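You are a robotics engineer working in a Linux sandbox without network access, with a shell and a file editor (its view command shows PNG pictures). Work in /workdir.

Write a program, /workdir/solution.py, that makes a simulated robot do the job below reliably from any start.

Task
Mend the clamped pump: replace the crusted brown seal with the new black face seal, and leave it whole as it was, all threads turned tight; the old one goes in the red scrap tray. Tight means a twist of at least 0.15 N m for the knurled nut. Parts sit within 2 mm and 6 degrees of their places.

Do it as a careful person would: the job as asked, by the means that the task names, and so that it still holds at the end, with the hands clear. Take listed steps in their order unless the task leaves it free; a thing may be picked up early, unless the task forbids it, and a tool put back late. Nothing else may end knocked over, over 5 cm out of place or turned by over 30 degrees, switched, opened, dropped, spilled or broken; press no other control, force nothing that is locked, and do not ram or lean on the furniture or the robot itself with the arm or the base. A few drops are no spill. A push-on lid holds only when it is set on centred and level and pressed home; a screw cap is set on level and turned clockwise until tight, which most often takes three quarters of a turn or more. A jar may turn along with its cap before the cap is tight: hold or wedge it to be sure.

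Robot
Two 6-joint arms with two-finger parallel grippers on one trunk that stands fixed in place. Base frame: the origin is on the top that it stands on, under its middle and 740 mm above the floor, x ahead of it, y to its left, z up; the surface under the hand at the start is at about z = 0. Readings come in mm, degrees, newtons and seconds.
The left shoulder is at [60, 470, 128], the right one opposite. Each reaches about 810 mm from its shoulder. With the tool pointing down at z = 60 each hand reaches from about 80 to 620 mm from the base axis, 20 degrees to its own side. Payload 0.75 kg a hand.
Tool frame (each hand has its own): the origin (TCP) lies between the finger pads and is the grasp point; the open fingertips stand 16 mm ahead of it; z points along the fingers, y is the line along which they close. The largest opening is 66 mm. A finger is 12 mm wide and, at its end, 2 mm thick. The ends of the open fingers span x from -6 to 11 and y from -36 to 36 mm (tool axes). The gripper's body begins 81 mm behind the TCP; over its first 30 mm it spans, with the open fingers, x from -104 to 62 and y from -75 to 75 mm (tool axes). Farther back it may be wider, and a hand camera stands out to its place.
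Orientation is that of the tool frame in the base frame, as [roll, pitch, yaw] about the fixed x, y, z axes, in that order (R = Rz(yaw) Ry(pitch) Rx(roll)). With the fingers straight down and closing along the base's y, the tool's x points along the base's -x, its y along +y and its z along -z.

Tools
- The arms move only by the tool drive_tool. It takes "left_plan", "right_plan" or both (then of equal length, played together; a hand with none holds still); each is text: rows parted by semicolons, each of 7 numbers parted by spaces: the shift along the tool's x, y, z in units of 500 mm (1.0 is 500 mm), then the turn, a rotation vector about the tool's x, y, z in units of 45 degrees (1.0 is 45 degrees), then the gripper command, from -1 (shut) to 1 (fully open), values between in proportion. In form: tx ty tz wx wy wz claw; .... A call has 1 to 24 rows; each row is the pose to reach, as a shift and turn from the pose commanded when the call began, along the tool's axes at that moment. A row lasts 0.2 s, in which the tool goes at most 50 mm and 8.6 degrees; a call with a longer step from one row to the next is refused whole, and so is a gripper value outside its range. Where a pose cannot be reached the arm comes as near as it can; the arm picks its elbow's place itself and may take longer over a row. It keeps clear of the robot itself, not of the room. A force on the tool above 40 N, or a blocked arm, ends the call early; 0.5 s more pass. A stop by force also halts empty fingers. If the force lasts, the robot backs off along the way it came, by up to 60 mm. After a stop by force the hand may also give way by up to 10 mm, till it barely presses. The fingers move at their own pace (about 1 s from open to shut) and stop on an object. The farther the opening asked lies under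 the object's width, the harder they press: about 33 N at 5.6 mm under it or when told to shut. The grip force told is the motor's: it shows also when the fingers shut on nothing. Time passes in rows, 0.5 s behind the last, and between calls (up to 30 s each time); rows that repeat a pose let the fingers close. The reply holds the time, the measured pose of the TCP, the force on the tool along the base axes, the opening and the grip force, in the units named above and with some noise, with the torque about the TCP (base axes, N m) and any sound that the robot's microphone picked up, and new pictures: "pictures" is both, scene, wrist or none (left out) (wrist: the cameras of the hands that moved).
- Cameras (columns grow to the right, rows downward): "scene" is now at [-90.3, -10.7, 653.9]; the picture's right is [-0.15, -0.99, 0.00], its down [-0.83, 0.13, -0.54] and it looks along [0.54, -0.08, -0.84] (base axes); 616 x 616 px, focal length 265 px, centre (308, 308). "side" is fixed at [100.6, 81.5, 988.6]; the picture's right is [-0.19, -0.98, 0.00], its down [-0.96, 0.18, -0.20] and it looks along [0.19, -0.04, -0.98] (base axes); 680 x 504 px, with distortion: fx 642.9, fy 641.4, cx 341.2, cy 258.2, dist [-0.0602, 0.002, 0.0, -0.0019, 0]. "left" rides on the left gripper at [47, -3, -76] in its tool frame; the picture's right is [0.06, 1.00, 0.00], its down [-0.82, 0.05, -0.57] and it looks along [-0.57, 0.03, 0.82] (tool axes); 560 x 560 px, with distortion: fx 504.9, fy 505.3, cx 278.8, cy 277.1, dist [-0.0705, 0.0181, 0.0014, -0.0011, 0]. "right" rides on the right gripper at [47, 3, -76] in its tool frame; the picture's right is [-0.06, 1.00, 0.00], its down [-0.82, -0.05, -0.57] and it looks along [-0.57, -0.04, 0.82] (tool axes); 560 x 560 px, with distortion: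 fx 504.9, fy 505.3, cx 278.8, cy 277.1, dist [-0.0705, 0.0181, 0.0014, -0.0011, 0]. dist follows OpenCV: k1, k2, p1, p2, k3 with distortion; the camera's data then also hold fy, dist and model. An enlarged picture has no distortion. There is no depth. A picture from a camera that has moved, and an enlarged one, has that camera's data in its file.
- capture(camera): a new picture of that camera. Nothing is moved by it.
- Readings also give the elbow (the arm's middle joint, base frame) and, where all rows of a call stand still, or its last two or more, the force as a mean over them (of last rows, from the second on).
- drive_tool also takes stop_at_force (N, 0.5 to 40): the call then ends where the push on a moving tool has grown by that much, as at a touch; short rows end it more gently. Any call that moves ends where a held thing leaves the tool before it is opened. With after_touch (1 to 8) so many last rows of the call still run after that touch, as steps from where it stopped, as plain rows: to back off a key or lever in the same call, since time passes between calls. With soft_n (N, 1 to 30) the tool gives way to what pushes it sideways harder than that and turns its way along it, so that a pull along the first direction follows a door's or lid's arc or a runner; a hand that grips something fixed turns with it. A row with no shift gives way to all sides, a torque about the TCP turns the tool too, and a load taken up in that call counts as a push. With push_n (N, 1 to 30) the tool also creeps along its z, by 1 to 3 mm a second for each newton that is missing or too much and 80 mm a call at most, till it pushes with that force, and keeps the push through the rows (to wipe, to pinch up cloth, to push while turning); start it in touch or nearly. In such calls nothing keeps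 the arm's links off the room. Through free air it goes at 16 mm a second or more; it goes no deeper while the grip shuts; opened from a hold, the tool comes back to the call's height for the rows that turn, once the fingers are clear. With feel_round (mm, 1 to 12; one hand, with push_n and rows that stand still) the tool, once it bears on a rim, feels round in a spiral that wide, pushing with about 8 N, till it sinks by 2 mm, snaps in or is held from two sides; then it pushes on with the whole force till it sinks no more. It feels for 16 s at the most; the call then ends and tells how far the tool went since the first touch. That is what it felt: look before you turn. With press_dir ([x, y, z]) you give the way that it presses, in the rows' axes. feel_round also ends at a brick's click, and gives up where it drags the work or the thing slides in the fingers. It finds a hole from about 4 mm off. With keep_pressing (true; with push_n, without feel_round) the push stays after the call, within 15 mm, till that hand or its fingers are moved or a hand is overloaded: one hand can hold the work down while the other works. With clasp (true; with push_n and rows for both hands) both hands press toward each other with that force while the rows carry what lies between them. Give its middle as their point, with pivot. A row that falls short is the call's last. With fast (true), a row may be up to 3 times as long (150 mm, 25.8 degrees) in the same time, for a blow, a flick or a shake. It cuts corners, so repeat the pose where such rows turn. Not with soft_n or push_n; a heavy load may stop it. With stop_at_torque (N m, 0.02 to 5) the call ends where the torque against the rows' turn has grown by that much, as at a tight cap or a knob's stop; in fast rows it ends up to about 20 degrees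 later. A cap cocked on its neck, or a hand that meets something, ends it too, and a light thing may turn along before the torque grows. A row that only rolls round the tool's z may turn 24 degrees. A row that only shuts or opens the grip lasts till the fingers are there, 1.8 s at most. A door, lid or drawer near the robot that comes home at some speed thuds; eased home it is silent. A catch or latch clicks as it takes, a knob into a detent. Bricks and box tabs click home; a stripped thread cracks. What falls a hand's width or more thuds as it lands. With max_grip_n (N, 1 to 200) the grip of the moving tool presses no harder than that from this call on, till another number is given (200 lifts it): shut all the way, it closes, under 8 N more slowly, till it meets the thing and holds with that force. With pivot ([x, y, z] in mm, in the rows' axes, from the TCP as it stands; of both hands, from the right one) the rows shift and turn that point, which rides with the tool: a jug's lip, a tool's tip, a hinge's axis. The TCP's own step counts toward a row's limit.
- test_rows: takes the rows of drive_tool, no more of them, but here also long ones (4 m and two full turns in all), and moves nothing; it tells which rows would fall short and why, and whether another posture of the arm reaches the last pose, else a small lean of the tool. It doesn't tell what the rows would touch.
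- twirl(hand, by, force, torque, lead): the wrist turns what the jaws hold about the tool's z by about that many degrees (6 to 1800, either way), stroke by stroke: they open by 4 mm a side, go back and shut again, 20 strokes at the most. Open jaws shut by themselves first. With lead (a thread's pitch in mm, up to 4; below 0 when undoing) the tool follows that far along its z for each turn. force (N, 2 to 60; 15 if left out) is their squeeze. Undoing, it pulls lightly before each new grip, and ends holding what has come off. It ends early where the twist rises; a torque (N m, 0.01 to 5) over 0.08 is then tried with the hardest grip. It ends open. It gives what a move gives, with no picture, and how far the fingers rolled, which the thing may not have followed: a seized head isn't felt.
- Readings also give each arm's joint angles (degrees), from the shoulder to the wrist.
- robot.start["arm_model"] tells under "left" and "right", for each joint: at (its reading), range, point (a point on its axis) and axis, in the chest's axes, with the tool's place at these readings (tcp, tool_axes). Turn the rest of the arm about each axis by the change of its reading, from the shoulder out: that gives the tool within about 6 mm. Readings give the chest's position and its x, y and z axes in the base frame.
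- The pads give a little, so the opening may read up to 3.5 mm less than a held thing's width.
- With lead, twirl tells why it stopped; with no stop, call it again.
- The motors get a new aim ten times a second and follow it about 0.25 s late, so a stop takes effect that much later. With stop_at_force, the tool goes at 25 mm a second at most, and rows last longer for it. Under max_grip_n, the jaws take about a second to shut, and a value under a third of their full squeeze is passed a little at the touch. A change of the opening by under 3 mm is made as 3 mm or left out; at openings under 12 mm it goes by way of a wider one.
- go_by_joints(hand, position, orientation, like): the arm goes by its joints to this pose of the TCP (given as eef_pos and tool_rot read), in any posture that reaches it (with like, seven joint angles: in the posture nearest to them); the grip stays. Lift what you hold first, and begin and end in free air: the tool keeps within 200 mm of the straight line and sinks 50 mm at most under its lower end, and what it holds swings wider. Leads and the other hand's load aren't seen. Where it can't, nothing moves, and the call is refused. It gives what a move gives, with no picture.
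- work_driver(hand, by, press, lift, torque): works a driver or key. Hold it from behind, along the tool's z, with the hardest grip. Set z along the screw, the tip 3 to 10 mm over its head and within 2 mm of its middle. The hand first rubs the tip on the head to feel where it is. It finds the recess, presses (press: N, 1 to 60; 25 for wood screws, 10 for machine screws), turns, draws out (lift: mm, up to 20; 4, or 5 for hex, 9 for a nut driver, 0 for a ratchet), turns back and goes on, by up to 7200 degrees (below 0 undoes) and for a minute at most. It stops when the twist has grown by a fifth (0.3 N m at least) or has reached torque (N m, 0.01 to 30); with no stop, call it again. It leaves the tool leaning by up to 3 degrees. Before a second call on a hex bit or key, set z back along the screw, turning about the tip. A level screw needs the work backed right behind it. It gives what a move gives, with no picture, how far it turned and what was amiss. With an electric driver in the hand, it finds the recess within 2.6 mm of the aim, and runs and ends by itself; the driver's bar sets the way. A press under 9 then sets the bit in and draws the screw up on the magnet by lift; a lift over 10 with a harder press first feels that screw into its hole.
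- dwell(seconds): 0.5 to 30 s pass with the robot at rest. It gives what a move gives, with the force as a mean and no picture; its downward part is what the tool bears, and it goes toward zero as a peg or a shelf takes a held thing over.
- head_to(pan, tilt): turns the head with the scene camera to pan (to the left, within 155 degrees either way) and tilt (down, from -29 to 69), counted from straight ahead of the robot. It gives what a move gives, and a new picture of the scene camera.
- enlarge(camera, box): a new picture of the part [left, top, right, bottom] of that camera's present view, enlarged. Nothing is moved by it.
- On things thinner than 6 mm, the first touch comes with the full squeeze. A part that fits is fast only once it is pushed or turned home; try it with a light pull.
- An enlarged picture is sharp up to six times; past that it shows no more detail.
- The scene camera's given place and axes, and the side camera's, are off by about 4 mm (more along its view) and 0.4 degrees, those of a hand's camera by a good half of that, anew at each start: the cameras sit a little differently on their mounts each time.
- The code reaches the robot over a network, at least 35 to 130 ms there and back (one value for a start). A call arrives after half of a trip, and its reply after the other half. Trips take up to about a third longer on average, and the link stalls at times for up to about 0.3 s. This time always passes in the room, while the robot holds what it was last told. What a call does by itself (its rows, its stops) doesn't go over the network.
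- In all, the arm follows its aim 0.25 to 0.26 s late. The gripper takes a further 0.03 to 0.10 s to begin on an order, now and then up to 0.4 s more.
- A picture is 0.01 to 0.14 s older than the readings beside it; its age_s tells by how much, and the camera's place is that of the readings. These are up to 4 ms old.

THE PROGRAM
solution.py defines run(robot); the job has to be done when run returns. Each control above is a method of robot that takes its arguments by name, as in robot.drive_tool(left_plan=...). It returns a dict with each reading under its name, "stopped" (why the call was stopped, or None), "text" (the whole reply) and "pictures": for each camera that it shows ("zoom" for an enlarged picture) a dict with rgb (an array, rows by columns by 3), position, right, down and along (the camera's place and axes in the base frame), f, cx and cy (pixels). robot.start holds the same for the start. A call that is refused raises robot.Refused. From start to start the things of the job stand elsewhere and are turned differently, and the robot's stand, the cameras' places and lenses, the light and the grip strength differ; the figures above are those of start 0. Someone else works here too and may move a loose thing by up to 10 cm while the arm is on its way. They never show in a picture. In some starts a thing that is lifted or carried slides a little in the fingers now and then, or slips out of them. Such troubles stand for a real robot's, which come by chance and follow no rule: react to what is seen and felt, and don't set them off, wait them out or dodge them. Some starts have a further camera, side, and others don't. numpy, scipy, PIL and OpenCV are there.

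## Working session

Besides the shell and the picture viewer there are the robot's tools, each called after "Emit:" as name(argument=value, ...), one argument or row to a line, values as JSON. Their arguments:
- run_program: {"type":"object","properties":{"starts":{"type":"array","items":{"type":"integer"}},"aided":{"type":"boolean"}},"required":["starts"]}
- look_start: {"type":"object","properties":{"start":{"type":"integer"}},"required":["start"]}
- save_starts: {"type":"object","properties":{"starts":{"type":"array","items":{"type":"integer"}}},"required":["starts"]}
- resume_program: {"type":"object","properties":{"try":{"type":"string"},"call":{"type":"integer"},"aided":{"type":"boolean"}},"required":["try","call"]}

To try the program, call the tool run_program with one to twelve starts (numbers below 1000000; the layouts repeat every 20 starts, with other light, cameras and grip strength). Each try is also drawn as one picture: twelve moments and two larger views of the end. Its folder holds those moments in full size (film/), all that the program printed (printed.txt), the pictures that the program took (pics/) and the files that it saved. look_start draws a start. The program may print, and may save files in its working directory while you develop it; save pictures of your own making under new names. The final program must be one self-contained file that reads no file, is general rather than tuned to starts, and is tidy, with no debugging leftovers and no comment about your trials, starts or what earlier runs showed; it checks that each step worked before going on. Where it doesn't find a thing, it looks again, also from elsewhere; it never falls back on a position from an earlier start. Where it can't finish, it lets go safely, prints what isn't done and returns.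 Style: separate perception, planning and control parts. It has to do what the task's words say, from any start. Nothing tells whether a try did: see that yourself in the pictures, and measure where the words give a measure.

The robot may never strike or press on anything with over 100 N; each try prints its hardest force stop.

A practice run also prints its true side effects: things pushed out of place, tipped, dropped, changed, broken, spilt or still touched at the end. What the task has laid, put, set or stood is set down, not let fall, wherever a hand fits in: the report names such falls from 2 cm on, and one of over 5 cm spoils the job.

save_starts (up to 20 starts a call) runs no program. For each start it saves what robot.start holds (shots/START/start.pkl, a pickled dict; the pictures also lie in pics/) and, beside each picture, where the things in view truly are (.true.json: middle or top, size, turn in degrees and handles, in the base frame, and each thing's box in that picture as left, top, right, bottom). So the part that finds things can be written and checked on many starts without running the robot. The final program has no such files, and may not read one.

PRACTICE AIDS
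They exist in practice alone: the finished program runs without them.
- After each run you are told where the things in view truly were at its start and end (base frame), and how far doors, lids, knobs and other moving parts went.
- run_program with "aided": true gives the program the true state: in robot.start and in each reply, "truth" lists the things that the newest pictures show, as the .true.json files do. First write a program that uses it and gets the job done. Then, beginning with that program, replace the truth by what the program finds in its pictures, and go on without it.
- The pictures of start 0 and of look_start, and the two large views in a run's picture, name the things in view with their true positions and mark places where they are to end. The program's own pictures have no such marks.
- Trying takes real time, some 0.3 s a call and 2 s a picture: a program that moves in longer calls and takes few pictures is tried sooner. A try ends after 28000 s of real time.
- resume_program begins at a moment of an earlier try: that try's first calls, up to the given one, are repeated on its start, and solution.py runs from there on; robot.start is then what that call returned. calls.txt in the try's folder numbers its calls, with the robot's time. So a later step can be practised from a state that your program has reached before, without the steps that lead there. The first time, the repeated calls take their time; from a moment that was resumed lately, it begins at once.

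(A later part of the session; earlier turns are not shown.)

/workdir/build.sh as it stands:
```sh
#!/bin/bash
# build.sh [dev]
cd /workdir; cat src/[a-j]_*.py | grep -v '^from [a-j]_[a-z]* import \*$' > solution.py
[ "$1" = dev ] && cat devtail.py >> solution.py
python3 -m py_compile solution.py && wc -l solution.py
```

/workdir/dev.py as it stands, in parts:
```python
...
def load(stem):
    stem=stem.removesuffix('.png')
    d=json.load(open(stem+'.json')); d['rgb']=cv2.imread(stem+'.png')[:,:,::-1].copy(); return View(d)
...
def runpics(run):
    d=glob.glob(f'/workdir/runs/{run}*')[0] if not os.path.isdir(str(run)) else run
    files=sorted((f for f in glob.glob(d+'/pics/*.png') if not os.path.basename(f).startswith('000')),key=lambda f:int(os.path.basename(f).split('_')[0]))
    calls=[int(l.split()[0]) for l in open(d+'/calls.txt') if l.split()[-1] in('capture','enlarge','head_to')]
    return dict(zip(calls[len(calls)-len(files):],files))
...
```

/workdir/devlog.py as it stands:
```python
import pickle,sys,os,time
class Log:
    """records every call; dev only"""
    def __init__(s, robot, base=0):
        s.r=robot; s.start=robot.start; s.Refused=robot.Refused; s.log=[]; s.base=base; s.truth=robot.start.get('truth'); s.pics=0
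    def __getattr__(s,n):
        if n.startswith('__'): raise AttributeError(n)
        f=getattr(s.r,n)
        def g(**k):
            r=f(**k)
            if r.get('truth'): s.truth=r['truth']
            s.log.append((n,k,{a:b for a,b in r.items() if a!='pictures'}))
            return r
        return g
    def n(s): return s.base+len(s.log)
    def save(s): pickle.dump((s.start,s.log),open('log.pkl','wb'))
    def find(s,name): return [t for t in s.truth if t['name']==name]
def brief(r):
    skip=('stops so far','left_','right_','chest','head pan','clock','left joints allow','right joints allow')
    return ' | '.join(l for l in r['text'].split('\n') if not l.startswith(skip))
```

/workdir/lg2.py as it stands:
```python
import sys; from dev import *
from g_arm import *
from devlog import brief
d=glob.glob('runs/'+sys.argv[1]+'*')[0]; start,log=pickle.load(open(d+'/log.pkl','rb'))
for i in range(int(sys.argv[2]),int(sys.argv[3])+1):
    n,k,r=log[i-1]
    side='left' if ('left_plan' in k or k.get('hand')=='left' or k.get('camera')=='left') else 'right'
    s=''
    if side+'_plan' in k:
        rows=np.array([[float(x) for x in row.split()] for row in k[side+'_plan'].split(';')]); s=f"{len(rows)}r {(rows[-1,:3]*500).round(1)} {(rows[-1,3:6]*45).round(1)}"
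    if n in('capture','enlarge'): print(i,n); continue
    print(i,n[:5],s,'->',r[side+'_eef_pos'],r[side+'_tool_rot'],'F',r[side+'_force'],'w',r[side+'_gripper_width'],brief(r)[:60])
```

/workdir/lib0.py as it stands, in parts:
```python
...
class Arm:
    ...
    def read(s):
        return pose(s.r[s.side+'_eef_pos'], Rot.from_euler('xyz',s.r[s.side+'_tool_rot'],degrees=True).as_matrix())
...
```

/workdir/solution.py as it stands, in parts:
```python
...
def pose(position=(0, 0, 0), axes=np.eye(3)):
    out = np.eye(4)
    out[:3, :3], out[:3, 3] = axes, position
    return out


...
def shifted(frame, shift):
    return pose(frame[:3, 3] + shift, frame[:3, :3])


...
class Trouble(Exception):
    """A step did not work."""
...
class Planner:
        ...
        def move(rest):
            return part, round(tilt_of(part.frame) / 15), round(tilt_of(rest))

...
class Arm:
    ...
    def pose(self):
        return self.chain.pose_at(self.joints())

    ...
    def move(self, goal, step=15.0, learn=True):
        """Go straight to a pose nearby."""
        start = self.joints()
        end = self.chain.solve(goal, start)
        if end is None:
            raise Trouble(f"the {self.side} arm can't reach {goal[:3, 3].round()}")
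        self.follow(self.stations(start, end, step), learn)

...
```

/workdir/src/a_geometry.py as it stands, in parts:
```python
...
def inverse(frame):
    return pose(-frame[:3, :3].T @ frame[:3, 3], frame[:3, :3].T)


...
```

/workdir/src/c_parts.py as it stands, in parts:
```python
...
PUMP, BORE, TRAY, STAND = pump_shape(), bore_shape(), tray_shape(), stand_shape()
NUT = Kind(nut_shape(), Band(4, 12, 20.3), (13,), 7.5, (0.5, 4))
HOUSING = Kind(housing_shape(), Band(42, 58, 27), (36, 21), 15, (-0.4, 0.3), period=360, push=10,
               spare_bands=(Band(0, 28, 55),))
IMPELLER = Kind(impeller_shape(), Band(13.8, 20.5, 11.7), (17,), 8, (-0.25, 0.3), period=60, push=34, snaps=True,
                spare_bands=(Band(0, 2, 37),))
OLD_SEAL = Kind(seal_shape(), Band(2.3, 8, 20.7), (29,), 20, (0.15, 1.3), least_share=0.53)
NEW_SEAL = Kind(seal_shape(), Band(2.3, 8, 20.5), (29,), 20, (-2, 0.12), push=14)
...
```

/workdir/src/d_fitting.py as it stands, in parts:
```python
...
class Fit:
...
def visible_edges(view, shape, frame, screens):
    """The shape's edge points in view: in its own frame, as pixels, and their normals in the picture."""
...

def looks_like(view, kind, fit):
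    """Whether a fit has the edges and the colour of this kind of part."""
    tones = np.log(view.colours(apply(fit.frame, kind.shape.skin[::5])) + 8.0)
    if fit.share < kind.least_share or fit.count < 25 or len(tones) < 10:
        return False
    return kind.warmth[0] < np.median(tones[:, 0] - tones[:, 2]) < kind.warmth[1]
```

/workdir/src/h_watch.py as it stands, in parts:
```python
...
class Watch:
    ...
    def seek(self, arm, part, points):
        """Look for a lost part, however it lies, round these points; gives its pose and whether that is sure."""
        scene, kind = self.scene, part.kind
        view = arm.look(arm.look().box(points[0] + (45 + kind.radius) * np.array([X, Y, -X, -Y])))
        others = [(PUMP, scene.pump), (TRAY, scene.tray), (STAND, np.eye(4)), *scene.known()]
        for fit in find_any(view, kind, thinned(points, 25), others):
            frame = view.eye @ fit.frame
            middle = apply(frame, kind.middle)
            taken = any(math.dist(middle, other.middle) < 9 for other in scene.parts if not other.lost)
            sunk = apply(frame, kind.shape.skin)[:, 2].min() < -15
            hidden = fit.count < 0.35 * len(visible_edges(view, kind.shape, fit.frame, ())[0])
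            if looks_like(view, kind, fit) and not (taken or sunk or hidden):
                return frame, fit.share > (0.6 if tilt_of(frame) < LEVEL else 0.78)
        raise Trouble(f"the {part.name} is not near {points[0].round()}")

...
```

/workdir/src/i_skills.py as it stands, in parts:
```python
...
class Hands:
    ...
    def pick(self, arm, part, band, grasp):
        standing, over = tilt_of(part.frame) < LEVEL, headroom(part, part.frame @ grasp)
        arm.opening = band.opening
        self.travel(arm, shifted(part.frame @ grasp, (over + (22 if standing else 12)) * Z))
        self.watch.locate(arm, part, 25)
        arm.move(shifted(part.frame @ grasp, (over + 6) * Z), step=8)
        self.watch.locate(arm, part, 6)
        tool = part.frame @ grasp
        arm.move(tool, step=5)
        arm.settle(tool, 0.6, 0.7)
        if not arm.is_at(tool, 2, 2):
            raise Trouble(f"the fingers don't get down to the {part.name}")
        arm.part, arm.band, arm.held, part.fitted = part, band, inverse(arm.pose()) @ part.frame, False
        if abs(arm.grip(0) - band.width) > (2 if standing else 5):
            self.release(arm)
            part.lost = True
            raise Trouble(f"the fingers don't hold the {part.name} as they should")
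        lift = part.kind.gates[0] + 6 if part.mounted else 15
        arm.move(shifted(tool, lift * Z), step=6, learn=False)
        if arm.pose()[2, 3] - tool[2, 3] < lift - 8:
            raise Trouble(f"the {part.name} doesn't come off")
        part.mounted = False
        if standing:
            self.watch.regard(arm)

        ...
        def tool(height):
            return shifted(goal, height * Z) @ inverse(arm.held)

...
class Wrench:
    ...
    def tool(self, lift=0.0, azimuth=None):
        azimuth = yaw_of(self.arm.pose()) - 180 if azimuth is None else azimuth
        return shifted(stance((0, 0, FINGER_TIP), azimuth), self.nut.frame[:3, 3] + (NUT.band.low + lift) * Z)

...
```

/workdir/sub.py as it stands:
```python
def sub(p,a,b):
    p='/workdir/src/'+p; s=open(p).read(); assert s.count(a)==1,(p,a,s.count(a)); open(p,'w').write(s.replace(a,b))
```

View /workdir/v/m.jpg

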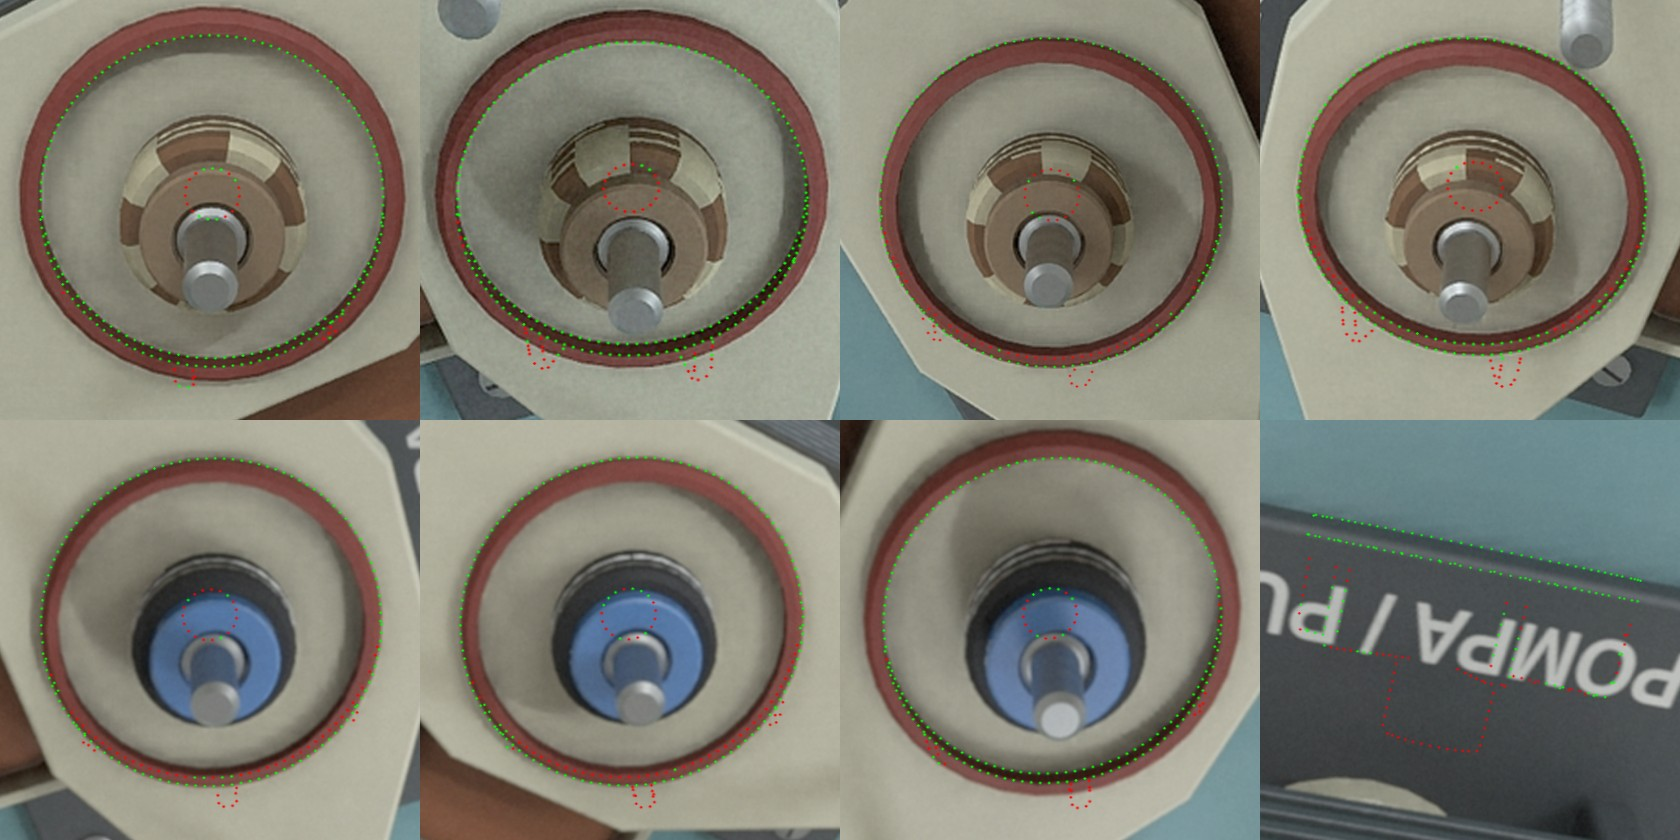

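```bash
cd /workdir && python3 - <<'E'
from sub import sub
sub('d_fitting.py','''def looks_like(view, kind, fit):''','''def gap_to(view, kind, fit, shape, frame):
    """How far most edges of a fit seem to lie from those of another thing, whose pose is in the base frame."""
    own = visible_edges(view, kind.shape, fit.frame, ())[1]
    others = visible_edges(view, shape, inverse(view.eye) @ frame, ())[1]
    pixels = np.linalg.norm(own[:, None] - others, axis=2).min(1, initial=np.inf)
    return np.median(pixels) * fit.frame[2, 3] / view.focal[0]


def looks_like(view, kind, fit):''')
E
cat > t32.py <<'E'
from dev import *
K={'nut':NUT,'housing':HOUSING,'impeller':IMPELLER,'old':OLD_SEAL,'new':NEW_SEAL}
for run in sorted(glob.glob('runs/030*')+glob.glob('runs/029*')):
    P=runpics(run); fits=pickle.load(open(run+'/fits.pkl','rb'))
    for l in open(run+'/notes.txt'):
        if '  seek' not in l: continue
        c=int(l.split()[0]); fs=[f for f in fits if f['n']==c and f['name'] in K]
        if not fs: continue
        f=max(fs,key=lambda f:f['share']*f['count'])
        v=load(P[c]); v.eye=f['eye']; g=gap_to(v,K[f['name']],Fit(f['frame']),BORE,f['pump'])
        if g<8: print(run,round(g,1),l.strip()[:130])
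E
python3 t32.py
```

```text
runs/029_start112 2.6 235 420   seek impeller [286.11   2.44  86.  ] 15 found [285.92   3.09  92.69] tilt 1 sure True
runs/029_start117 6.1 102 182   seek left nut [236.28 152.29 112.  ] 7 found [236.03 152.44 123.63] tilt 0 sure True
runs/029_start117 4.7 305 529   seek old seal [236.37 106.29  74.  ] 16 found [235.57 106.48  80.42] tilt 0 sure True
runs/029_start119 0.6 496 1552   seek impeller [192.69 101.99  86.  ] 14 found [180.58 107.77 106.35] tilt 139 sure False
runs/029_start119 0.6 499 1574   seek impeller [180.58 107.77 100.93] 1 found [189.83 118.88 108.27] tilt 121 sure False
runs/029_start120 4.4 291 540   seek old seal [340.58  -0.6   74.  ] 12 found [340.36   0.26  80.07] tilt 1 sure True
runs/029_start122 6.9 86 151   seek left nut [288.23 146.52 112.  ] 7 found [287.79 146.13 123.2 ] tilt 1 sure True
runs/029_start122 6.5 516 898   seek left nut [288.23 146.52 112.  ] 7 found [288.33 147.12 123.65] tilt 3 sure True
runs/030_start122 3.0 244 440   seek impeller [287.88 100.52  86.  ] 14 found [287.59 102.28 101.19] tilt 18 sure True
runs/030_start122 4.7 312 582   seek old seal [287.88 100.52  74.  ] 13 found [287.6  101.42  80.74] tilt 0 sure True
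runs/030_start125 7.4 417 715   seek left nut [181.76  50.31 112.  ] 10 found [182.29  50.38 121.89] tilt 1 sure True
runs/030_start126 0.7 232 422   seek impeller [231.76  53.91  86.  ] 15 found [228.27  55.83  89.08] tilt 135 sure True
runs/030_start126 0.6 253 481   seek impeller [231.76  53.91  86.  ] 14 found [229.85  48.13  88.34] tilt 118 sure True
runs/030_start126 0.5 267 536   seek impeller [231.76  53.91  86.  ] 14 found [238.08  64.86 106.89] tilt 134 sure False
runs/030_start126 0.8 270 561   seek impeller [238.08  64.86 101.47] 1 found [228.49  71.88 107.34] tilt 120 sure False
runs/030_start127 0.6 330 571   seek impeller [237.76   3.49  86.  ] 13 found [234.65  -8.23 105.2 ] tilt 135 sure False
runs/030_start127 0.7 333 592   seek impeller [234.65  -8.23  99.78] 1 found [226.75  -4.77 107.8 ] tilt 134 sure False
runs/030_start127 0.7 344 630   seek impeller [237.76   3.49  86.  ] 13 found [237.04  15.91 105.02] tilt 141 sure False
runs/030_start127 0.6 349 661   seek impeller [237.04  15.91  99.6 ] 1 found [240.27  -1.03  88.35] tilt 128 sure True
runs/030_start127 6.3 561 1116   seek left nut [237.33  49.48 112.  ] 9 found [237.9   48.64 124.34] tilt 0 sure True
runs/030_start132 6.6 313 691   seek old seal [290.62  -2.02  74.  ] 13 found [267.69 -12.03  72.45] tilt 106 sure False
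```

```bash
cd /workdir && python3 - <<'E'
from sub import sub
sub('h_watch.py','''            if looks_like(view, kind, fit) and not (taken or sunk or hidden):
''','''            if looks_like(view, kind, fit) and not (taken or sunk or hidden) \\
                    and gap_to(view, kind, fit, BORE, scene.pump) > 1.5:
''')
E
for s in 132 124; do grep -v "match_any\|polished" runs/030_start$s/notes.txt | grep "seek\|TROUBLE\|righting\|DROP" | cut -c1-170; done; grep -v "match_any\|polished" runs/030_start122/notes.txt | sed -n '/ 294 555\|^294 555/,/TROUBLE/p' | head; python3 lg2.py 030_start122 295 304
```

```text
21 32   seek new seal [ 309.79 -143.41    0.  ] 3 found [ 308.51 -142.93    5.14] tilt 1 sure True
184 336 DROP right nut [ 220.08 -159.36   50.19]
186 338 TROUBLE injected
193 348   seek right nut [ 220.47 -162.66    0.  ] 4 found [ 220.14 -159.79    6.3 ] tilt 1 sure True
207 375 DROP housing [291.17  -5.3  164.84]
209 378 TROUBLE injected
216 389 TROUBLE the housing is not near [291.  -2.  74.]
221 433 TROUBLE the housing is not near [319.  -3.   5.]
226 477   seek housing [208.8  -10.06   0.  ] 7 found [191.89 -11.38  30.6 ] tilt 140 sure True
229 512  righting housing 141 [191.89 -11.38  31.51] right 19.6 Band(low=0, high=28, width=55) 60 [ 126.87 -145.97   42.4 ] lean 31 50
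262 588   seek housing [ 168.54 -134.37    0.  ] 6 found [ 153.62 -126.95   30.14] tilt 0 sure True
304 678 DROP old seal [288.08  -0.97 149.48]
306 681 TROUBLE injected
313 691   seek old seal [290.62  -2.02  74.  ] 13 found [267.69 -12.03  72.45] tilt 106 sure False
318 709 TROUBLE the old seal is not near [268. -12.  67.]
321 717   seek old seal [341.08  -2.59   5.3 ] 13 found [341.78  -1.66  15.13] tilt 127 sure False
324 727 TROUBLE the old seal is not near [342.  -2.  10.]
329 743   seek old seal [210.57  -0.12   0.  ] 6 found [212.55  -2.25   6.43] tilt 1 sure True
511 1012   seek right nut [ 204.84 -113.16    0.  ] 4 found [ 204.09 -112.37    6.05] tilt 1 sure True
786 1437   seek old seal [ 228.05 -282.35    4.  ] 16 found [ 228.97 -283.42    9.67] tilt 1 sure True
21 32   seek new seal [325.4   94.45   0.  ] 3 found [323.88  94.43   6.04] tilt 1 sure True
183 352 DROP right nut [ 299.79 -110.53  140.73]
185 355 TROUBLE injected
192 365 TROUBLE the right nut is not near [282. -92. 114.]
195 373 TROUBLE the right nut is not near [ 362. -111.    0.]
198 383   seek right nut [ 207.37 -241.91    0.  ] 4 found [ 208.22 -238.4     6.9 ] tilt 90 sure True
201 390  righting right nut 90 [ 208.22 -238.4    10.72] right 18.4 Band(low=4, high=12, width=20.3) 60 [ 237.33 -195.36    7.74] lean 15 20
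226 438   seek right nut [ 237.75 -193.27    0.  ] 4 found [ 237.91 -192.      5.23] tilt 3 sure True
283 543 DROP old seal [ 295.98 -117.63  135.71]
285 546 TROUBLE injected
292 556   seek old seal [ 311.36 -137.69    0.  ] 8 found [ 311.88 -141.62    6.28] tilt 1 sure True
396 732 TROUBLE the right arm stopped: stopped in row 11 (right hand): the held thing left the tool; the commanded pose is now the measured one
403 744   seek housing [135.38  55.51   0.  ] 5 found [129.63  62.27  32.35] tilt 90 sure True
406 768  righting housing 90 [129.63  62.27  32.27] right 10.7 Band(low=42, high=58, width=27) 30 [143.31 -70.29  13.86] lean 16 45
437 836   seek housing [160.63 -87.47   0.  ] 8 found [152.31 -81.94  27.83] tilt 0 sure True
753 1359   seek old seal [ 224.97 -332.19    4.  ] 14 found [ 225.28 -332.22    8.26] tilt 2 sure True
294 555       fix open 0.84 296 [ 0.05  0.29 -0.02  0.08  0.02  0.08] 0
294 555       locate old 0.73 138 [-0.09 -0.37  0.14 -0.1  -0.36  0.17] 0
302 567   grip 19.7 33.3 7
303 569 TROUBLE the old seal doesn't come off
295 drive 6r [ 5.2  0.9 12.1] [-0.2 -0.1 -0.3] -> [286.8, 97.3, 90.3] [-175.8, 23.4, -113.9] F [4.4, 10.3, 1.6] w 31.9 
296 drive 4r [0.5 0.1 0.1] [0.  0.1 0.1] -> [286.5, 95.6, 91.5] [-175.8, 23.2, -114.4] F [1.5, 4.2, 0.4] w 31.9 
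297 drive 4r [0.2 0.3 0.6] [-0.1  0.  -0.1] -> [286.0, 95.3, 91.6] [-176.0, 22.9, -114.5] F [-4.0, -10.6, -3.3] w 31.9 
298 drive 4r [-0.2  0.1  0.4] [-0.  -0.1 -0.1] -> [286.4, 96.7, 90.8] [-175.8, 23.3, -114.0] F [0.1, -2.1, -1.8] w 31.9 
299 drive 4r [ 0.4 -0.   0.3] [0.  0.1 0.1] -> [286.3, 96.7, 90.9] [-175.9, 23.3, -114.0] F [1.4, 3.6, 0.3] w 31.9 
300 drive 4r [ 0.4 -0.1  0.3] [0.  0.1 0.1] -> [286.3, 96.4, 90.9] [-175.8, 23.2, -113.9] F [-0.5, -5.2, -2.0] w 31.9 
301 drive 4r [0.3 0.1 0.4] [-0.   0.1  0.1] -> [286.4, 96.3, 90.9] [-175.9, 23.2, -114.0] F [-0.4, -1.2, -0.9] w 31.9 
302 drive 2r [0. 0. 0.] [0. 0. 0.] -> [286.8, 96.3, 91.3] [-175.7, 23.2, -114.0] F [0.2, 1.3, -0.2] w 19.7 
303 drive 9r [-13.6  -2.4 -31.7] [0.1 0.1 0.3] -> [286.0, 95.8, 114.3] [-176.0, 22.4, -114.5] F [1.6, 1.5, -3.0] w 20.0 
304 drive 2r [4.2 0.8 9.2] [-0.1  0.6 -0. ] -> [285.8, 96.0, 114.4] [-176.1, 22.5, -114.5] F [3.5, 11.0, 3.2] w 20.0 
```

```bash
cd /workdir && python3 - <<'E'
from sub import sub
sub('i_skills.py','''        lift = part.kind.gates[0] + 6 if part.mounted else 15
        arm.move(shifted(tool, lift * Z), step=6, learn=False)
        if arm.pose()[2, 3] - tool[2, 3] < lift - 8:
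            raise Trouble(f"the {part.name} doesn't come off")
''','''        lift = part.kind.gates[0] - 2 if part.mounted else 7
        for spare in (8, 18):
            arm.move(shifted(tool, (lift + spare) * Z), step=6, learn=False)
            if arm.pose()[2, 3] - tool[2, 3] > lift:
                break
        else:
            raise Trouble(f"the {part.name} doesn't come off")
''')
E
rm -f devextra.py; ./build.sh; awk 'length>120{print FILENAME":"FNR": "$0}' src/*.py; cp solution.py solution_031.py; grep -n "print(\|open(\|pickle\|truth" solution.py
```

```text
2109 solution.py
2007:                print(f"  {trouble}")
2015:                print(f"  {trouble}")
2106:            print(f"Could not {what}: {trouble}.")
2107:            print("Not done: " + "; ".join(name for name, _ in steps[index:]) + ".")
2109:    print("The pump is mended.")
```

Emit:
run_program(
  starts=[212,213,214,215,216,217,218,219,230,221,222,225],
)

```text
start 212: the program ran to its end; ended at 1156 s after 717 calls; force stops 0; side effects: none; picture: runs/031_start212/film.png
truly, at the start (base frame, mm): black face seal middle [305.0, -141.0, 6.0], turned -67.0 degrees; pump housing middle [272.0, 0.0, 105.0], turned -90.0 degrees; pump impeller middle [285.0, 0.0, 96.0], turned -90.0 degrees; knurled nut middle [285.0, 46.0, 118.0], turned -90.0 degrees; knurled nut middle [285.0, -46.0, 118.0], turned -90.0 degrees; scrap top [225.0, -280.0, 4.0], turned -90.0 degrees; red scrap tray middle [225.0, -280.0, 14.0], turned -90.0 degrees; leaflet middle [494.0, -20.0, 133.0], turned -104.0 degrees
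truly, at the end (base frame, mm): black face seal middle [285.0, 0.0, 80.0], turned -173.0 degrees; pump housing middle [272.0, 0.0, 105.0], turned -90.0 degrees; pump impeller middle [285.0, 0.0, 96.0], turned -90.0 degrees; knurled nut middle [285.0, 46.0, 118.0], turned 177.0 degrees; knurled nut middle [285.0, -46.0, 118.0], turned 151.0 degrees; crusted brown seal middle [226.0, -279.0, 10.0], turned -105.0 degrees; scrap top [225.0, -280.0, 4.0], turned -90.0 degrees; red scrap tray middle [225.0, -280.0, 14.0], turned -90.0 degrees; parts bin middle [575.0, -560.0, 63.0], turned -93.0 degrees; pipe elbow middle [615.0, 420.0, 24.0], turned -60.0 degrees
  the left nut is not where it was
The pump is mended.

start 213: the program ran to its end; ended at 1102 s after 721 calls; force stops 0; side effects: none; picture: runs/031_start213/film.png
truly, at the start (base frame, mm): black face seal middle [344.0, 166.0, 6.0], turned 64.0 degrees; pump housing middle [272.0, 50.0, 105.0], turned -90.0 degrees; pump impeller middle [285.0, 50.0, 96.0], turned -90.0 degrees; knurled nut middle [285.0, 96.0, 118.0], turned -90.0 degrees; knurled nut middle [285.0, 4.0, 118.0], turned -90.0 degrees; scrap top [225.0, -230.0, 4.0], turned -90.0 degrees; leaflet middle [509.0, 96.0, 133.0], turned -82.0 degrees; red scrap tray middle [225.0, -230.0, 14.0], turned -90.0 degrees
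truly, at the end (base frame, mm): black face seal middle [285.0, 50.0, 80.0], turned 46.0 degrees; pump housing middle [272.0, 50.0, 105.0], turned -90.0 degrees; pump impeller middle [285.0, 50.0, 96.0], turned -90.0 degrees; knurled nut middle [285.0, 96.0, 118.0], turned -172.0 degrees; knurled nut middle [285.0, 4.0, 118.0], turned -150.0 degrees; crusted brown seal middle [224.0, -235.0, 10.0], turned -107.0 degrees; scrap top [226.0, -230.0, 4.0], turned -90.0 degrees; red scrap tray middle [226.0, -230.0, 14.0], turned -90.0 degrees; parts bin middle [575.0, -510.0, 63.0], turned -93.0 degrees; leaflet middle [509.0, 96.0, 133.0], turned -82.0 degrees
The pump is mended.

start 214: the program ran to its end; ended at 1230 s after 762 calls; force stops 0; side effects: none; picture: runs/031_start214/film.png
truly, at the start (base frame, mm): black face seal middle [109.0, 224.0, 6.0], turned -74.0 degrees; pump housing middle [122.0, 100.0, 105.0], turned -90.0 degrees; pump impeller middle [135.0, 100.0, 96.0], turned -90.0 degrees; knurled nut middle [135.0, 146.0, 118.0], turned -90.0 degrees; knurled nut middle [135.0, 54.0, 118.0], turned -90.0 degrees; scrap top [75.0, -180.0, 4.0], turned -90.0 degrees; pipe elbow middle [465.0, 520.0, 24.0], turned -60.0 degrees; parts bin middle [425.0, -460.0, 63.0], turned -93.0 degrees; hose clip middle [425.0, 660.0, 6.0], turned -20.0 degrees
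truly, at the end (base frame, mm): black face seal middle [135.0, 100.0, 80.0], turned -71.0 degrees; pump housing middle [121.0, 100.0, 105.0], turned -90.0 degrees; pump impeller middle [135.0, 100.0, 96.0], turned -90.0 degrees; knurled nut middle [135.0, 146.0, 118.0], turned 175.0 degrees; knurled nut middle [135.0, 54.0, 118.0], turned 120.0 degrees; crusted brown seal middle [75.0, -177.0, 10.0], turned -62.0 degrees; scrap top [75.0, -180.0, 4.0], turned -90.0 degrees; parts bin middle [425.0, -460.0, 63.0], turned -93.0 degrees; pipe elbow middle [465.0, 520.0, 24.0], turned -60.0 degrees; red scrap tray middle [75.0, -180.0, 14.0], turned -90.0 degrees; leaflet middle [326.0, 25.0, 133.0], turned -85.0 degrees; hose clip middle [425.0, 660.0, 6.0], turned -20.0 degrees
  the left arm stopped: stopped in row 7 (left hand): the held thing left the tool; the commanded pose is now the measured one
  the impeller is not where it was
  the fingers don't get down to the right nut
The pump is mended.

start 215: the program ran to its end; ended at 997 s after 632 calls; force stops 0; side effects: none; picture: runs/031_start215/film.png
truly, at the start (base frame, mm): black face seal middle [104.0, 173.0, 6.0], turned -73.0 degrees; pump housing middle [272.0, 100.0, 105.0], turned -90.0 degrees; knurled nut middle [285.0, 146.0, 118.0], turned -90.0 degrees; knurled nut middle [285.0, 54.0, 118.0], turned -90.0 degrees; scrap top [225.0, -180.0, 4.0], turned -90.0 degrees; leaflet middle [463.0, 96.0, 133.0], turned -93.0 degrees; parts bin middle [575.0, -460.0, 63.0], turned -93.0 degrees; red scrap tray middle [225.0, -180.0, 14.0], turned -90.0 degrees
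truly, at the end (base frame, mm): black face seal middle [285.0, 100.0, 80.0], turned -52.0 degrees; pump housing middle [272.0, 100.0, 105.0], turned -90.0 degrees; knurled nut middle [285.0, 146.0, 118.0], turned 169.0 degrees; knurled nut middle [285.0, 54.0, 118.0], turned -148.0 degrees; crusted brown seal middle [229.0, -182.0, 10.0], turned -75.0 degrees; scrap top [225.0, -180.0, 4.0], turned -90.0 degrees; red scrap tray middle [225.0, -180.0, 14.0], turned -90.0 degrees; leaflet middle [463.0, 96.0, 133.0], turned -93.0 degrees; parts bin middle [575.0, -460.0, 63.0], turned -93.0 degrees
The pump is mended.

start 216: the program ran to its end; ended at 1179 s after 710 calls; force stops 0; side effects: none; picture: runs/031_start216/film.png
truly, at the start (base frame, mm): black face seal middle [286.0, -15.0, 6.0], turned -123.0 degrees; pump housing middle [172.0, 0.0, 105.0], turned -90.0 degrees; pump impeller middle [185.0, 0.0, 96.0], turned -90.0 degrees; knurled nut middle [185.0, 46.0, 118.0], turned -90.0 degrees; knurled nut middle [185.0, -46.0, 118.0], turned -90.0 degrees; scrap top [125.0, -280.0, 4.0], turned -90.0 degrees; pipe elbow middle [515.0, 420.0, 24.0], turned -60.0 degrees; hose clip middle [475.0, 560.0, 6.0], turned -20.0 degrees; red scrap tray middle [125.0, -280.0, 14.0], turned -90.0 degrees; leaflet middle [459.0, 61.0, 133.0], turned -91.0 degrees
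truly, at the end (base frame, mm): black face seal middle [185.0, 0.0, 80.0], turned -161.0 degrees; pump housing middle [172.0, 0.0, 105.0], turned -90.0 degrees; pump impeller middle [185.0, 0.0, 96.0], turned -90.0 degrees; knurled nut middle [185.0, 46.0, 118.0], turned 176.0 degrees; knurled nut middle [185.0, -46.0, 118.0], turned 139.0 degrees; crusted brown seal middle [130.0, -277.0, 10.0], turned -90.0 degrees; scrap top [125.0, -280.0, 4.0], turned -90.0 degrees; red scrap tray middle [125.0, -280.0, 14.0], turned -90.0 degrees; pipe elbow middle [515.0, 420.0, 24.0], turned -60.0 degrees; parts bin middle [475.0, -560.0, 63.0], turned -93.0 degrees; hose clip middle [475.0, 560.0, 6.0], turned -20.0 degrees; leaflet middle [459.0, 61.0, 133.0], turned -91.0 degrees
The pump is mended.

start 217: the program ran to its end; ended at 1041 s after 664 calls; force stops 0; side effects: none; picture: runs/031_start217/film.png
truly, at the start (base frame, mm): black face seal middle [348.0, 121.0, 6.0], turned 15.0 degrees; pump housing middle [222.0, 100.0, 105.0], turned -90.0 degrees; pump impeller middle [235.0, 100.0, 96.0], turned -90.0 degrees; knurled nut middle [235.0, 146.0, 118.0], turned -90.0 degrees; knurled nut middle [235.0, 54.0, 118.0], turned -90.0 degrees; scrap top [175.0, -180.0, 4.0], turned -90.0 degrees; parts bin middle [525.0, -460.0, 63.0], turned -93.0 degrees; leaflet middle [525.0, 94.0, 133.0], turned -93.0 degrees; red scrap tray middle [175.0, -180.0, 14.0], turned -90.0 degrees
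truly, at the end (base frame, mm): black face seal middle [235.0, 100.0, 80.0], turned 42.0 degrees; pump housing middle [222.0, 100.0, 105.0], turned -90.0 degrees; pump impeller middle [235.0, 100.0, 96.0], turned -91.0 degrees; knurled nut middle [235.0, 146.0, 118.0], turned 126.0 degrees; knurled nut middle [235.0, 54.0, 118.0], turned -136.0 degrees; crusted brown seal middle [179.0, -176.0, 10.0], turned -65.0 degrees; scrap top [175.0, -179.0, 4.0], turned -90.0 degrees; red scrap tray middle [175.0, -179.0, 14.0], turned -90.0 degrees; parts bin middle [525.0, -460.0, 63.0], turned -93.0 degrees; pipe elbow middle [565.0, 520.0, 24.0], turned -60.0 degrees; leaflet middle [525.0, 94.0, 133.0], turned -93.0 degrees
  the left nut is not where it was
The pump is mended.

start 218: the program ran to its end; ended at 1134 s after 730 calls; force stops 0; side effects: none; picture: runs/031_start218/film.png
truly, at the start (base frame, mm): black face seal middle [218.0, 16.0, 6.0], turned -13.0 degrees; pump housing middle [122.0, -50.0, 105.0], turned -90.0 degrees; pump impeller middle [135.0, -50.0, 96.0], turned -90.0 degrees; knurled nut middle [135.0, -4.0, 118.0], turned -90.0 degrees; knurled nut middle [135.0, -96.0, 118.0], turned -90.0 degrees; scrap top [128.0, -195.0, 4.0], turned -86.0 degrees; hose clip middle [425.0, 510.0, 6.0], turned -20.0 degrees; pipe elbow middle [465.0, 370.0, 24.0], turned -60.0 degrees; leaflet middle [379.0, -15.0, 133.0], turned -95.0 degrees; red scrap tray middle [128.0, -195.0, 14.0], turned -86.0 degrees; parts bin middle [425.0, -610.0, 63.0], turned -93.0 degrees
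truly, at the end (base frame, mm): black face seal middle [135.0, -50.0, 80.0], turned -55.0 degrees; pump housing middle [122.0, -50.0, 105.0], turned -90.0 degrees; pump impeller middle [135.0, -50.0, 96.0], turned -92.0 degrees; knurled nut middle [135.0, -4.0, 118.0], turned 171.0 degrees; knurled nut middle [135.0, -96.0, 118.0], turned 152.0 degrees; crusted brown seal middle [127.0, -193.0, 10.0], turned -149.0 degrees; scrap top [128.0, -195.0, 4.0], turned -86.0 degrees; pipe elbow middle [465.0, 370.0, 24.0], turned -60.0 degrees; hose clip middle [425.0, 510.0, 6.0], turned -20.0 degrees; red scrap tray middle [128.0, -195.0, 14.0], turned -86.0 degrees; parts bin middle [425.0, -610.0, 63.0], turned -93.0 degrees; leaflet middle [379.0, -15.0, 133.0], turned -95.0 degrees
The pump is mended.

start 219: the program ran to its end; ended at 1082 s after 673 calls; force stops 0; side effects: none; picture: runs/031_start219/film.png
truly, at the start (base frame, mm): black face seal middle [91.0, 53.0, 6.0], turned -13.0 degrees; pump housing middle [172.0, 100.0, 105.0], turned -90.0 degrees; pump impeller middle [185.0, 100.0, 96.0], turned -90.0 degrees; knurled nut middle [185.0, 146.0, 118.0], turned -90.0 degrees; knurled nut middle [185.0, 54.0, 118.0], turned -90.0 degrees; scrap top [125.0, -180.0, 4.0], turned -90.0 degrees; parts bin middle [475.0, -460.0, 63.0], turned -93.0 degrees; leaflet middle [428.0, 68.0, 133.0], turned -86.0 degrees; pipe elbow middle [515.0, 520.0, 24.0], turned -60.0 degrees
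truly, at the end (base frame, mm): black face seal middle [185.0, 100.0, 80.0], turned -59.0 degrees; pump housing middle [172.0, 100.0, 105.0], turned -90.0 degrees; pump impeller middle [185.0, 100.0, 96.0], turned -90.0 degrees; knurled nut middle [185.0, 146.0, 118.0], turned -178.0 degrees; knurled nut middle [185.0, 54.0, 118.0], turned -156.0 degrees; crusted brown seal middle [123.0, -175.0, 10.0], turned -90.0 degrees; scrap top [125.0, -180.0, 4.0], turned -90.0 degrees; parts bin middle [475.0, -460.0, 63.0], turned -93.0 degrees; red scrap tray middle [125.0, -180.0, 14.0], turned -90.0 degrees; pipe elbow middle [515.0, 520.0, 24.0], turned -60.0 degrees; leaflet middle [428.0, 68.0, 133.0], turned -86.0 degrees; hose clip middle [475.0, 660.0, 6.0], turned -20.0 degrees
The pump is mended.

start 230: the program ran to its end; ended at 1251 s after 718 calls; force stops 0; side effects: none; picture: runs/031_start230/film.png
truly, at the start (base frame, mm): black face seal middle [82.0, 48.0, 6.0], turned -143.0 degrees; pump housing middle [172.0, 0.0, 105.0], turned -90.0 degrees; pump impeller middle [185.0, 0.0, 96.0], turned -90.0 degrees; knurled nut middle [185.0, 46.0, 118.0], turned -90.0 degrees; knurled nut middle [185.0, -46.0, 118.0], turned -90.0 degrees; scrap top [125.0, -280.0, 4.0], turned -90.0 degrees; leaflet middle [473.0, -41.0, 133.0], turned -86.0 degrees; red scrap tray middle [125.0, -280.0, 14.0], turned -90.0 degrees
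truly, at the end (base frame, mm): black face seal middle [185.0, 0.0, 80.0], turned -83.0 degrees; pump housing middle [172.0, 0.0, 105.0], turned -90.0 degrees; pump impeller middle [185.0, 0.0, 96.0], turned -89.0 degrees; knurled nut middle [185.0, 46.0, 118.0], turned 131.0 degrees; knurled nut middle [185.0, -46.0, 118.0], turned 148.0 degrees; crusted brown seal middle [125.0, -276.0, 10.0], turned -103.0 degrees; scrap top [125.0, -279.0, 4.0], turned -90.0 degrees; red scrap tray middle [125.0, -279.0, 14.0], turned -90.0 degrees; pipe elbow middle [515.0, 420.0, 24.0], turned -60.0 degrees; parts bin middle [475.0, -560.0, 63.0], turned -93.0 degrees; hose clip middle [475.0, 560.0, 6.0], turned -20.0 degrees; leaflet middle [473.0, -41.0, 133.0], turned -86.0 degrees
  the impeller doesn't show well in the hand
  the impeller doesn't show well in the hand
The pump is mended.

start 221: the program ran to its end; ended at 1174 s after 686 calls; force stops 0; side effects: none; picture: runs/031_start221/film.png
truly, at the start (base frame, mm): black face seal middle [212.0, 105.0, 6.0], turned -4.0 degrees; pump housing middle [322.0, -50.0, 105.0], turned -90.0 degrees; pump impeller middle [335.0, -50.0, 96.0], turned -90.0 degrees; knurled nut middle [335.0, -4.0, 118.0], turned -90.0 degrees; knurled nut middle [335.0, -96.0, 118.0], turned -90.0 degrees; scrap top [275.0, -330.0, 4.0], turned -90.0 degrees; red scrap tray middle [275.0, -330.0, 14.0], turned -90.0 degrees; leaflet middle [643.0, -59.0, 133.0], turned -98.0 degrees
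truly, at the end (base frame, mm): black face seal middle [335.0, -50.0, 80.0], turned -14.0 degrees; pump housing middle [322.0, -50.0, 105.0], turned -90.0 degrees; pump impeller middle [335.0, -50.0, 96.0], turned -90.0 degrees; knurled nut middle [335.0, -4.0, 118.0], turned 121.0 degrees; knurled nut middle [335.0, -96.0, 118.0], turned 168.0 degrees; crusted brown seal middle [276.0, -329.0, 10.0], turned -105.0 degrees; scrap top [276.0, -330.0, 4.0], turned -90.0 degrees; red scrap tray middle [276.0, -330.0, 14.0], turned -90.0 degrees
  the left nut doesn't show well in the hand
The pump is mended.

start 222: the program ran to its end; ended at 1080 s after 646 calls; force stops 0; side effects: none; picture: runs/031_start222/film.png
truly, at the start (base frame, mm): black face seal middle [341.0, 260.0, 6.0], turned -65.0 degrees; pump housing middle [272.0, 100.0, 105.0], turned -90.0 degrees; pump impeller middle [285.0, 100.0, 96.0], turned -90.0 degrees; knurled nut middle [285.0, 146.0, 118.0], turned -90.0 degrees; knurled nut middle [285.0, 54.0, 118.0], turned -90.0 degrees; scrap top [225.0, -180.0, 4.0], turned -90.0 degrees; red scrap tray middle [225.0, -180.0, 14.0], turned -90.0 degrees; leaflet middle [536.0, -13.0, 133.0], turned -106.0 degrees
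truly, at the end (base frame, mm): black face seal middle [285.0, 100.0, 80.0], turned -86.0 degrees; pump housing middle [272.0, 99.0, 105.0], turned -90.0 degrees; pump impeller middle [285.0, 100.0, 96.0], turned -90.0 degrees; knurled nut middle [285.0, 146.0, 118.0], turned -118.0 degrees; knurled nut middle [285.0, 54.0, 118.0], turned -150.0 degrees; crusted brown seal middle [224.0, -183.0, 10.0], turned -73.0 degrees; scrap top [225.0, -179.0, 4.0], turned -90.0 degrees; red scrap tray middle [225.0, -179.0, 14.0], turned -90.0 degrees; parts bin middle [575.0, -460.0, 63.0], turned -93.0 degrees
  the new seal is not where it was
The pump is mended.

start 225: the program ran to its end; ended at 1136 s after 696 calls; force stops 0; side effects: none; picture: runs/031_start225/film.png
truly, at the start (base frame, mm): black face seal middle [234.0, 144.0, 6.0], turned 35.0 degrees; pump housing middle [172.0, 0.0, 105.0], turned -90.0 degrees; pump impeller middle [185.0, 0.0, 96.0], turned -90.0 degrees; knurled nut middle [185.0, 46.0, 118.0], turned -90.0 degrees; knurled nut middle [185.0, -46.0, 118.0], turned -90.0 degrees; scrap top [125.0, -280.0, 4.0], turned -90.0 degrees; leaflet middle [393.0, -76.0, 133.0], turned -86.0 degrees; red scrap tray middle [125.0, -280.0, 14.0], turned -90.0 degrees
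truly, at the end (base frame, mm): black face seal middle [185.0, 0.0, 80.0], turned 93.0 degrees; pump housing middle [172.0, 0.0, 105.0], turned -90.0 degrees; pump impeller middle [185.0, 0.0, 96.0], turned -90.0 degrees; knurled nut middle [185.0, 46.0, 118.0], turned 177.0 degrees; knurled nut middle [185.0, -46.0, 118.0], turned 95.0 degrees; crusted brown seal middle [125.0, -280.0, 10.0], turned -88.0 degrees; scrap top [125.0, -280.0, 4.0], turned -90.0 degrees; red scrap tray middle [125.0, -280.0, 14.0], turned -90.0 degrees; pipe elbow middle [515.0, 420.0, 24.0], turned -60.0 degrees; parts bin middle [475.0, -560.0, 63.0], turned -93.0 degrees; leaflet middle [393.0, -76.0, 133.0], turned -86.0 degrees; hose clip middle [475.0, 560.0, 6.0], turned -20.0 degrees
  the right arm stopped: stopped in row 7 (right hand): the held thing left the tool; the commanded pose is now the measured one
The pump is mended.
```

```bash
cd /workdir && cmp solution.py solution_031.py && echo identical && python3 -c "import ast;ast.parse(open('solution.py').read());print('parses')" && wc -l solution.py && grep -nE "open\(|np\.load|imread|imwrite|pickle|truth|\.save\(" solution.py; ls -d runs/031*; ls runs/031_start214; for d in runs/031_start*; do echo "== $d"; cat $d/printed.txt; done
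```

```text
identical
parses
2109 solution.py
runs/031_start212
runs/031_start213
runs/031_start214
runs/031_start215
runs/031_start216
runs/031_start217
runs/031_start218
runs/031_start219
runs/031_start221
runs/031_start222
runs/031_start225
runs/031_start230
calls.txt
film
film.png
pics
printed.txt
solution.py
== runs/031_start212
  the left nut is not where it was
The pump is mended.
== runs/031_start213
The pump is mended.
== runs/031_start214
  the left arm stopped: stopped in row 7 (left hand): the held thing left the tool; the commanded pose is now the measured one
  the impeller is not where it was
  the fingers don't get down to the right nut
The pump is mended.
== runs/031_start215
The pump is mended.
== runs/031_start216
The pump is mended.
== runs/031_start217
  the left nut is not where it was
The pump is mended.
== runs/031_start218
The pump is mended.
== runs/031_start219
The pump is mended.
== runs/031_start221
  the left nut doesn't show well in the hand
The pump is mended.
== runs/031_start222
  the new seal is not where it was
The pump is mended.
== runs/031_start225
  the right arm stopped: stopped in row 7 (right hand): the held thing left the tool; the commanded pose is now the measured one
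The pump is mended.
== runs/031_start230
  the impeller doesn't show well in the hand
  the impeller doesn't show well in the hand
The pump is mended.
```

View /workdir/runs/031_start214/film.png

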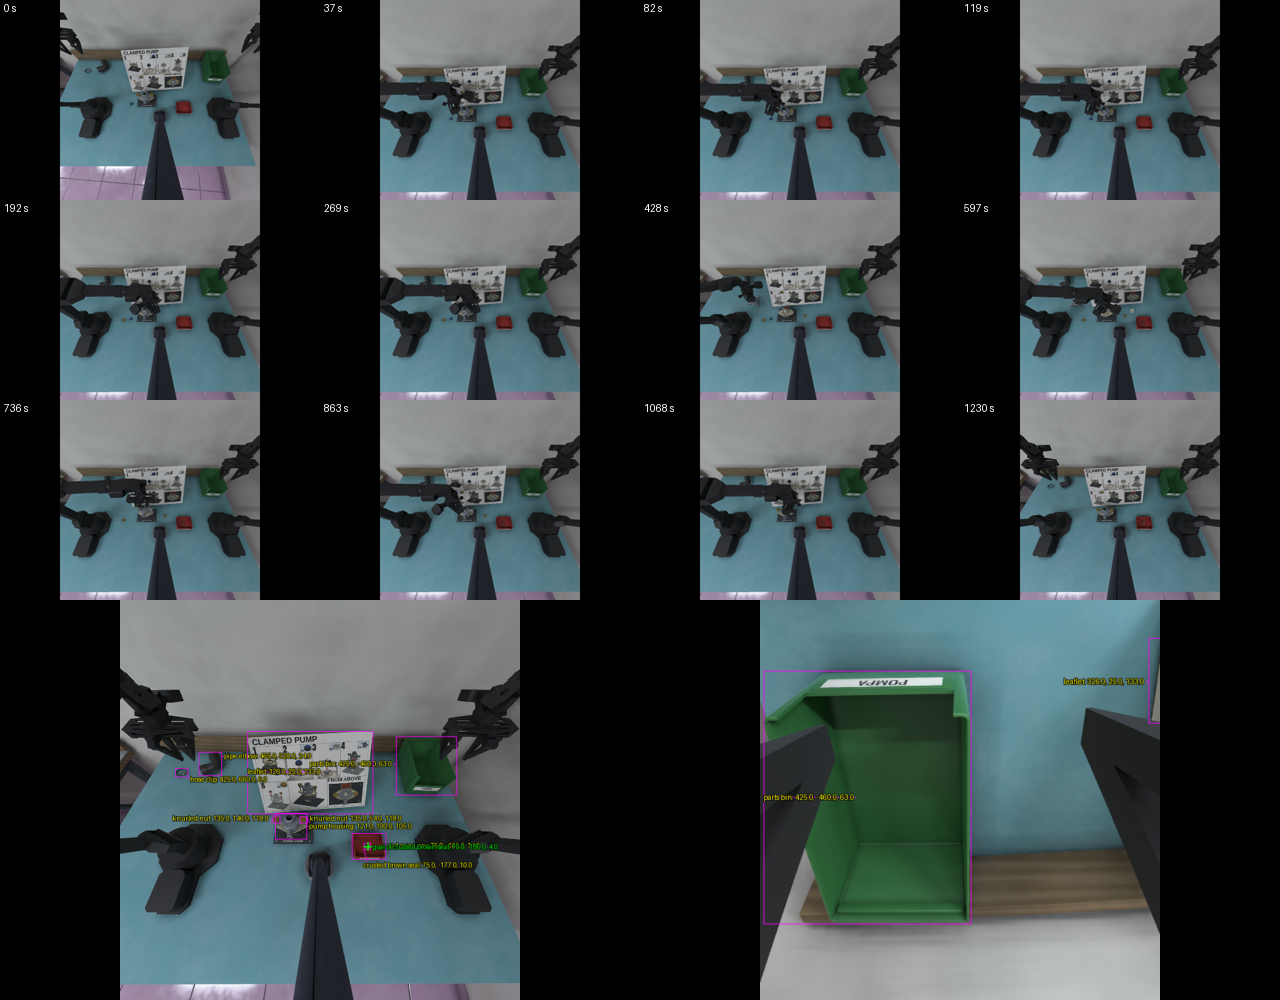

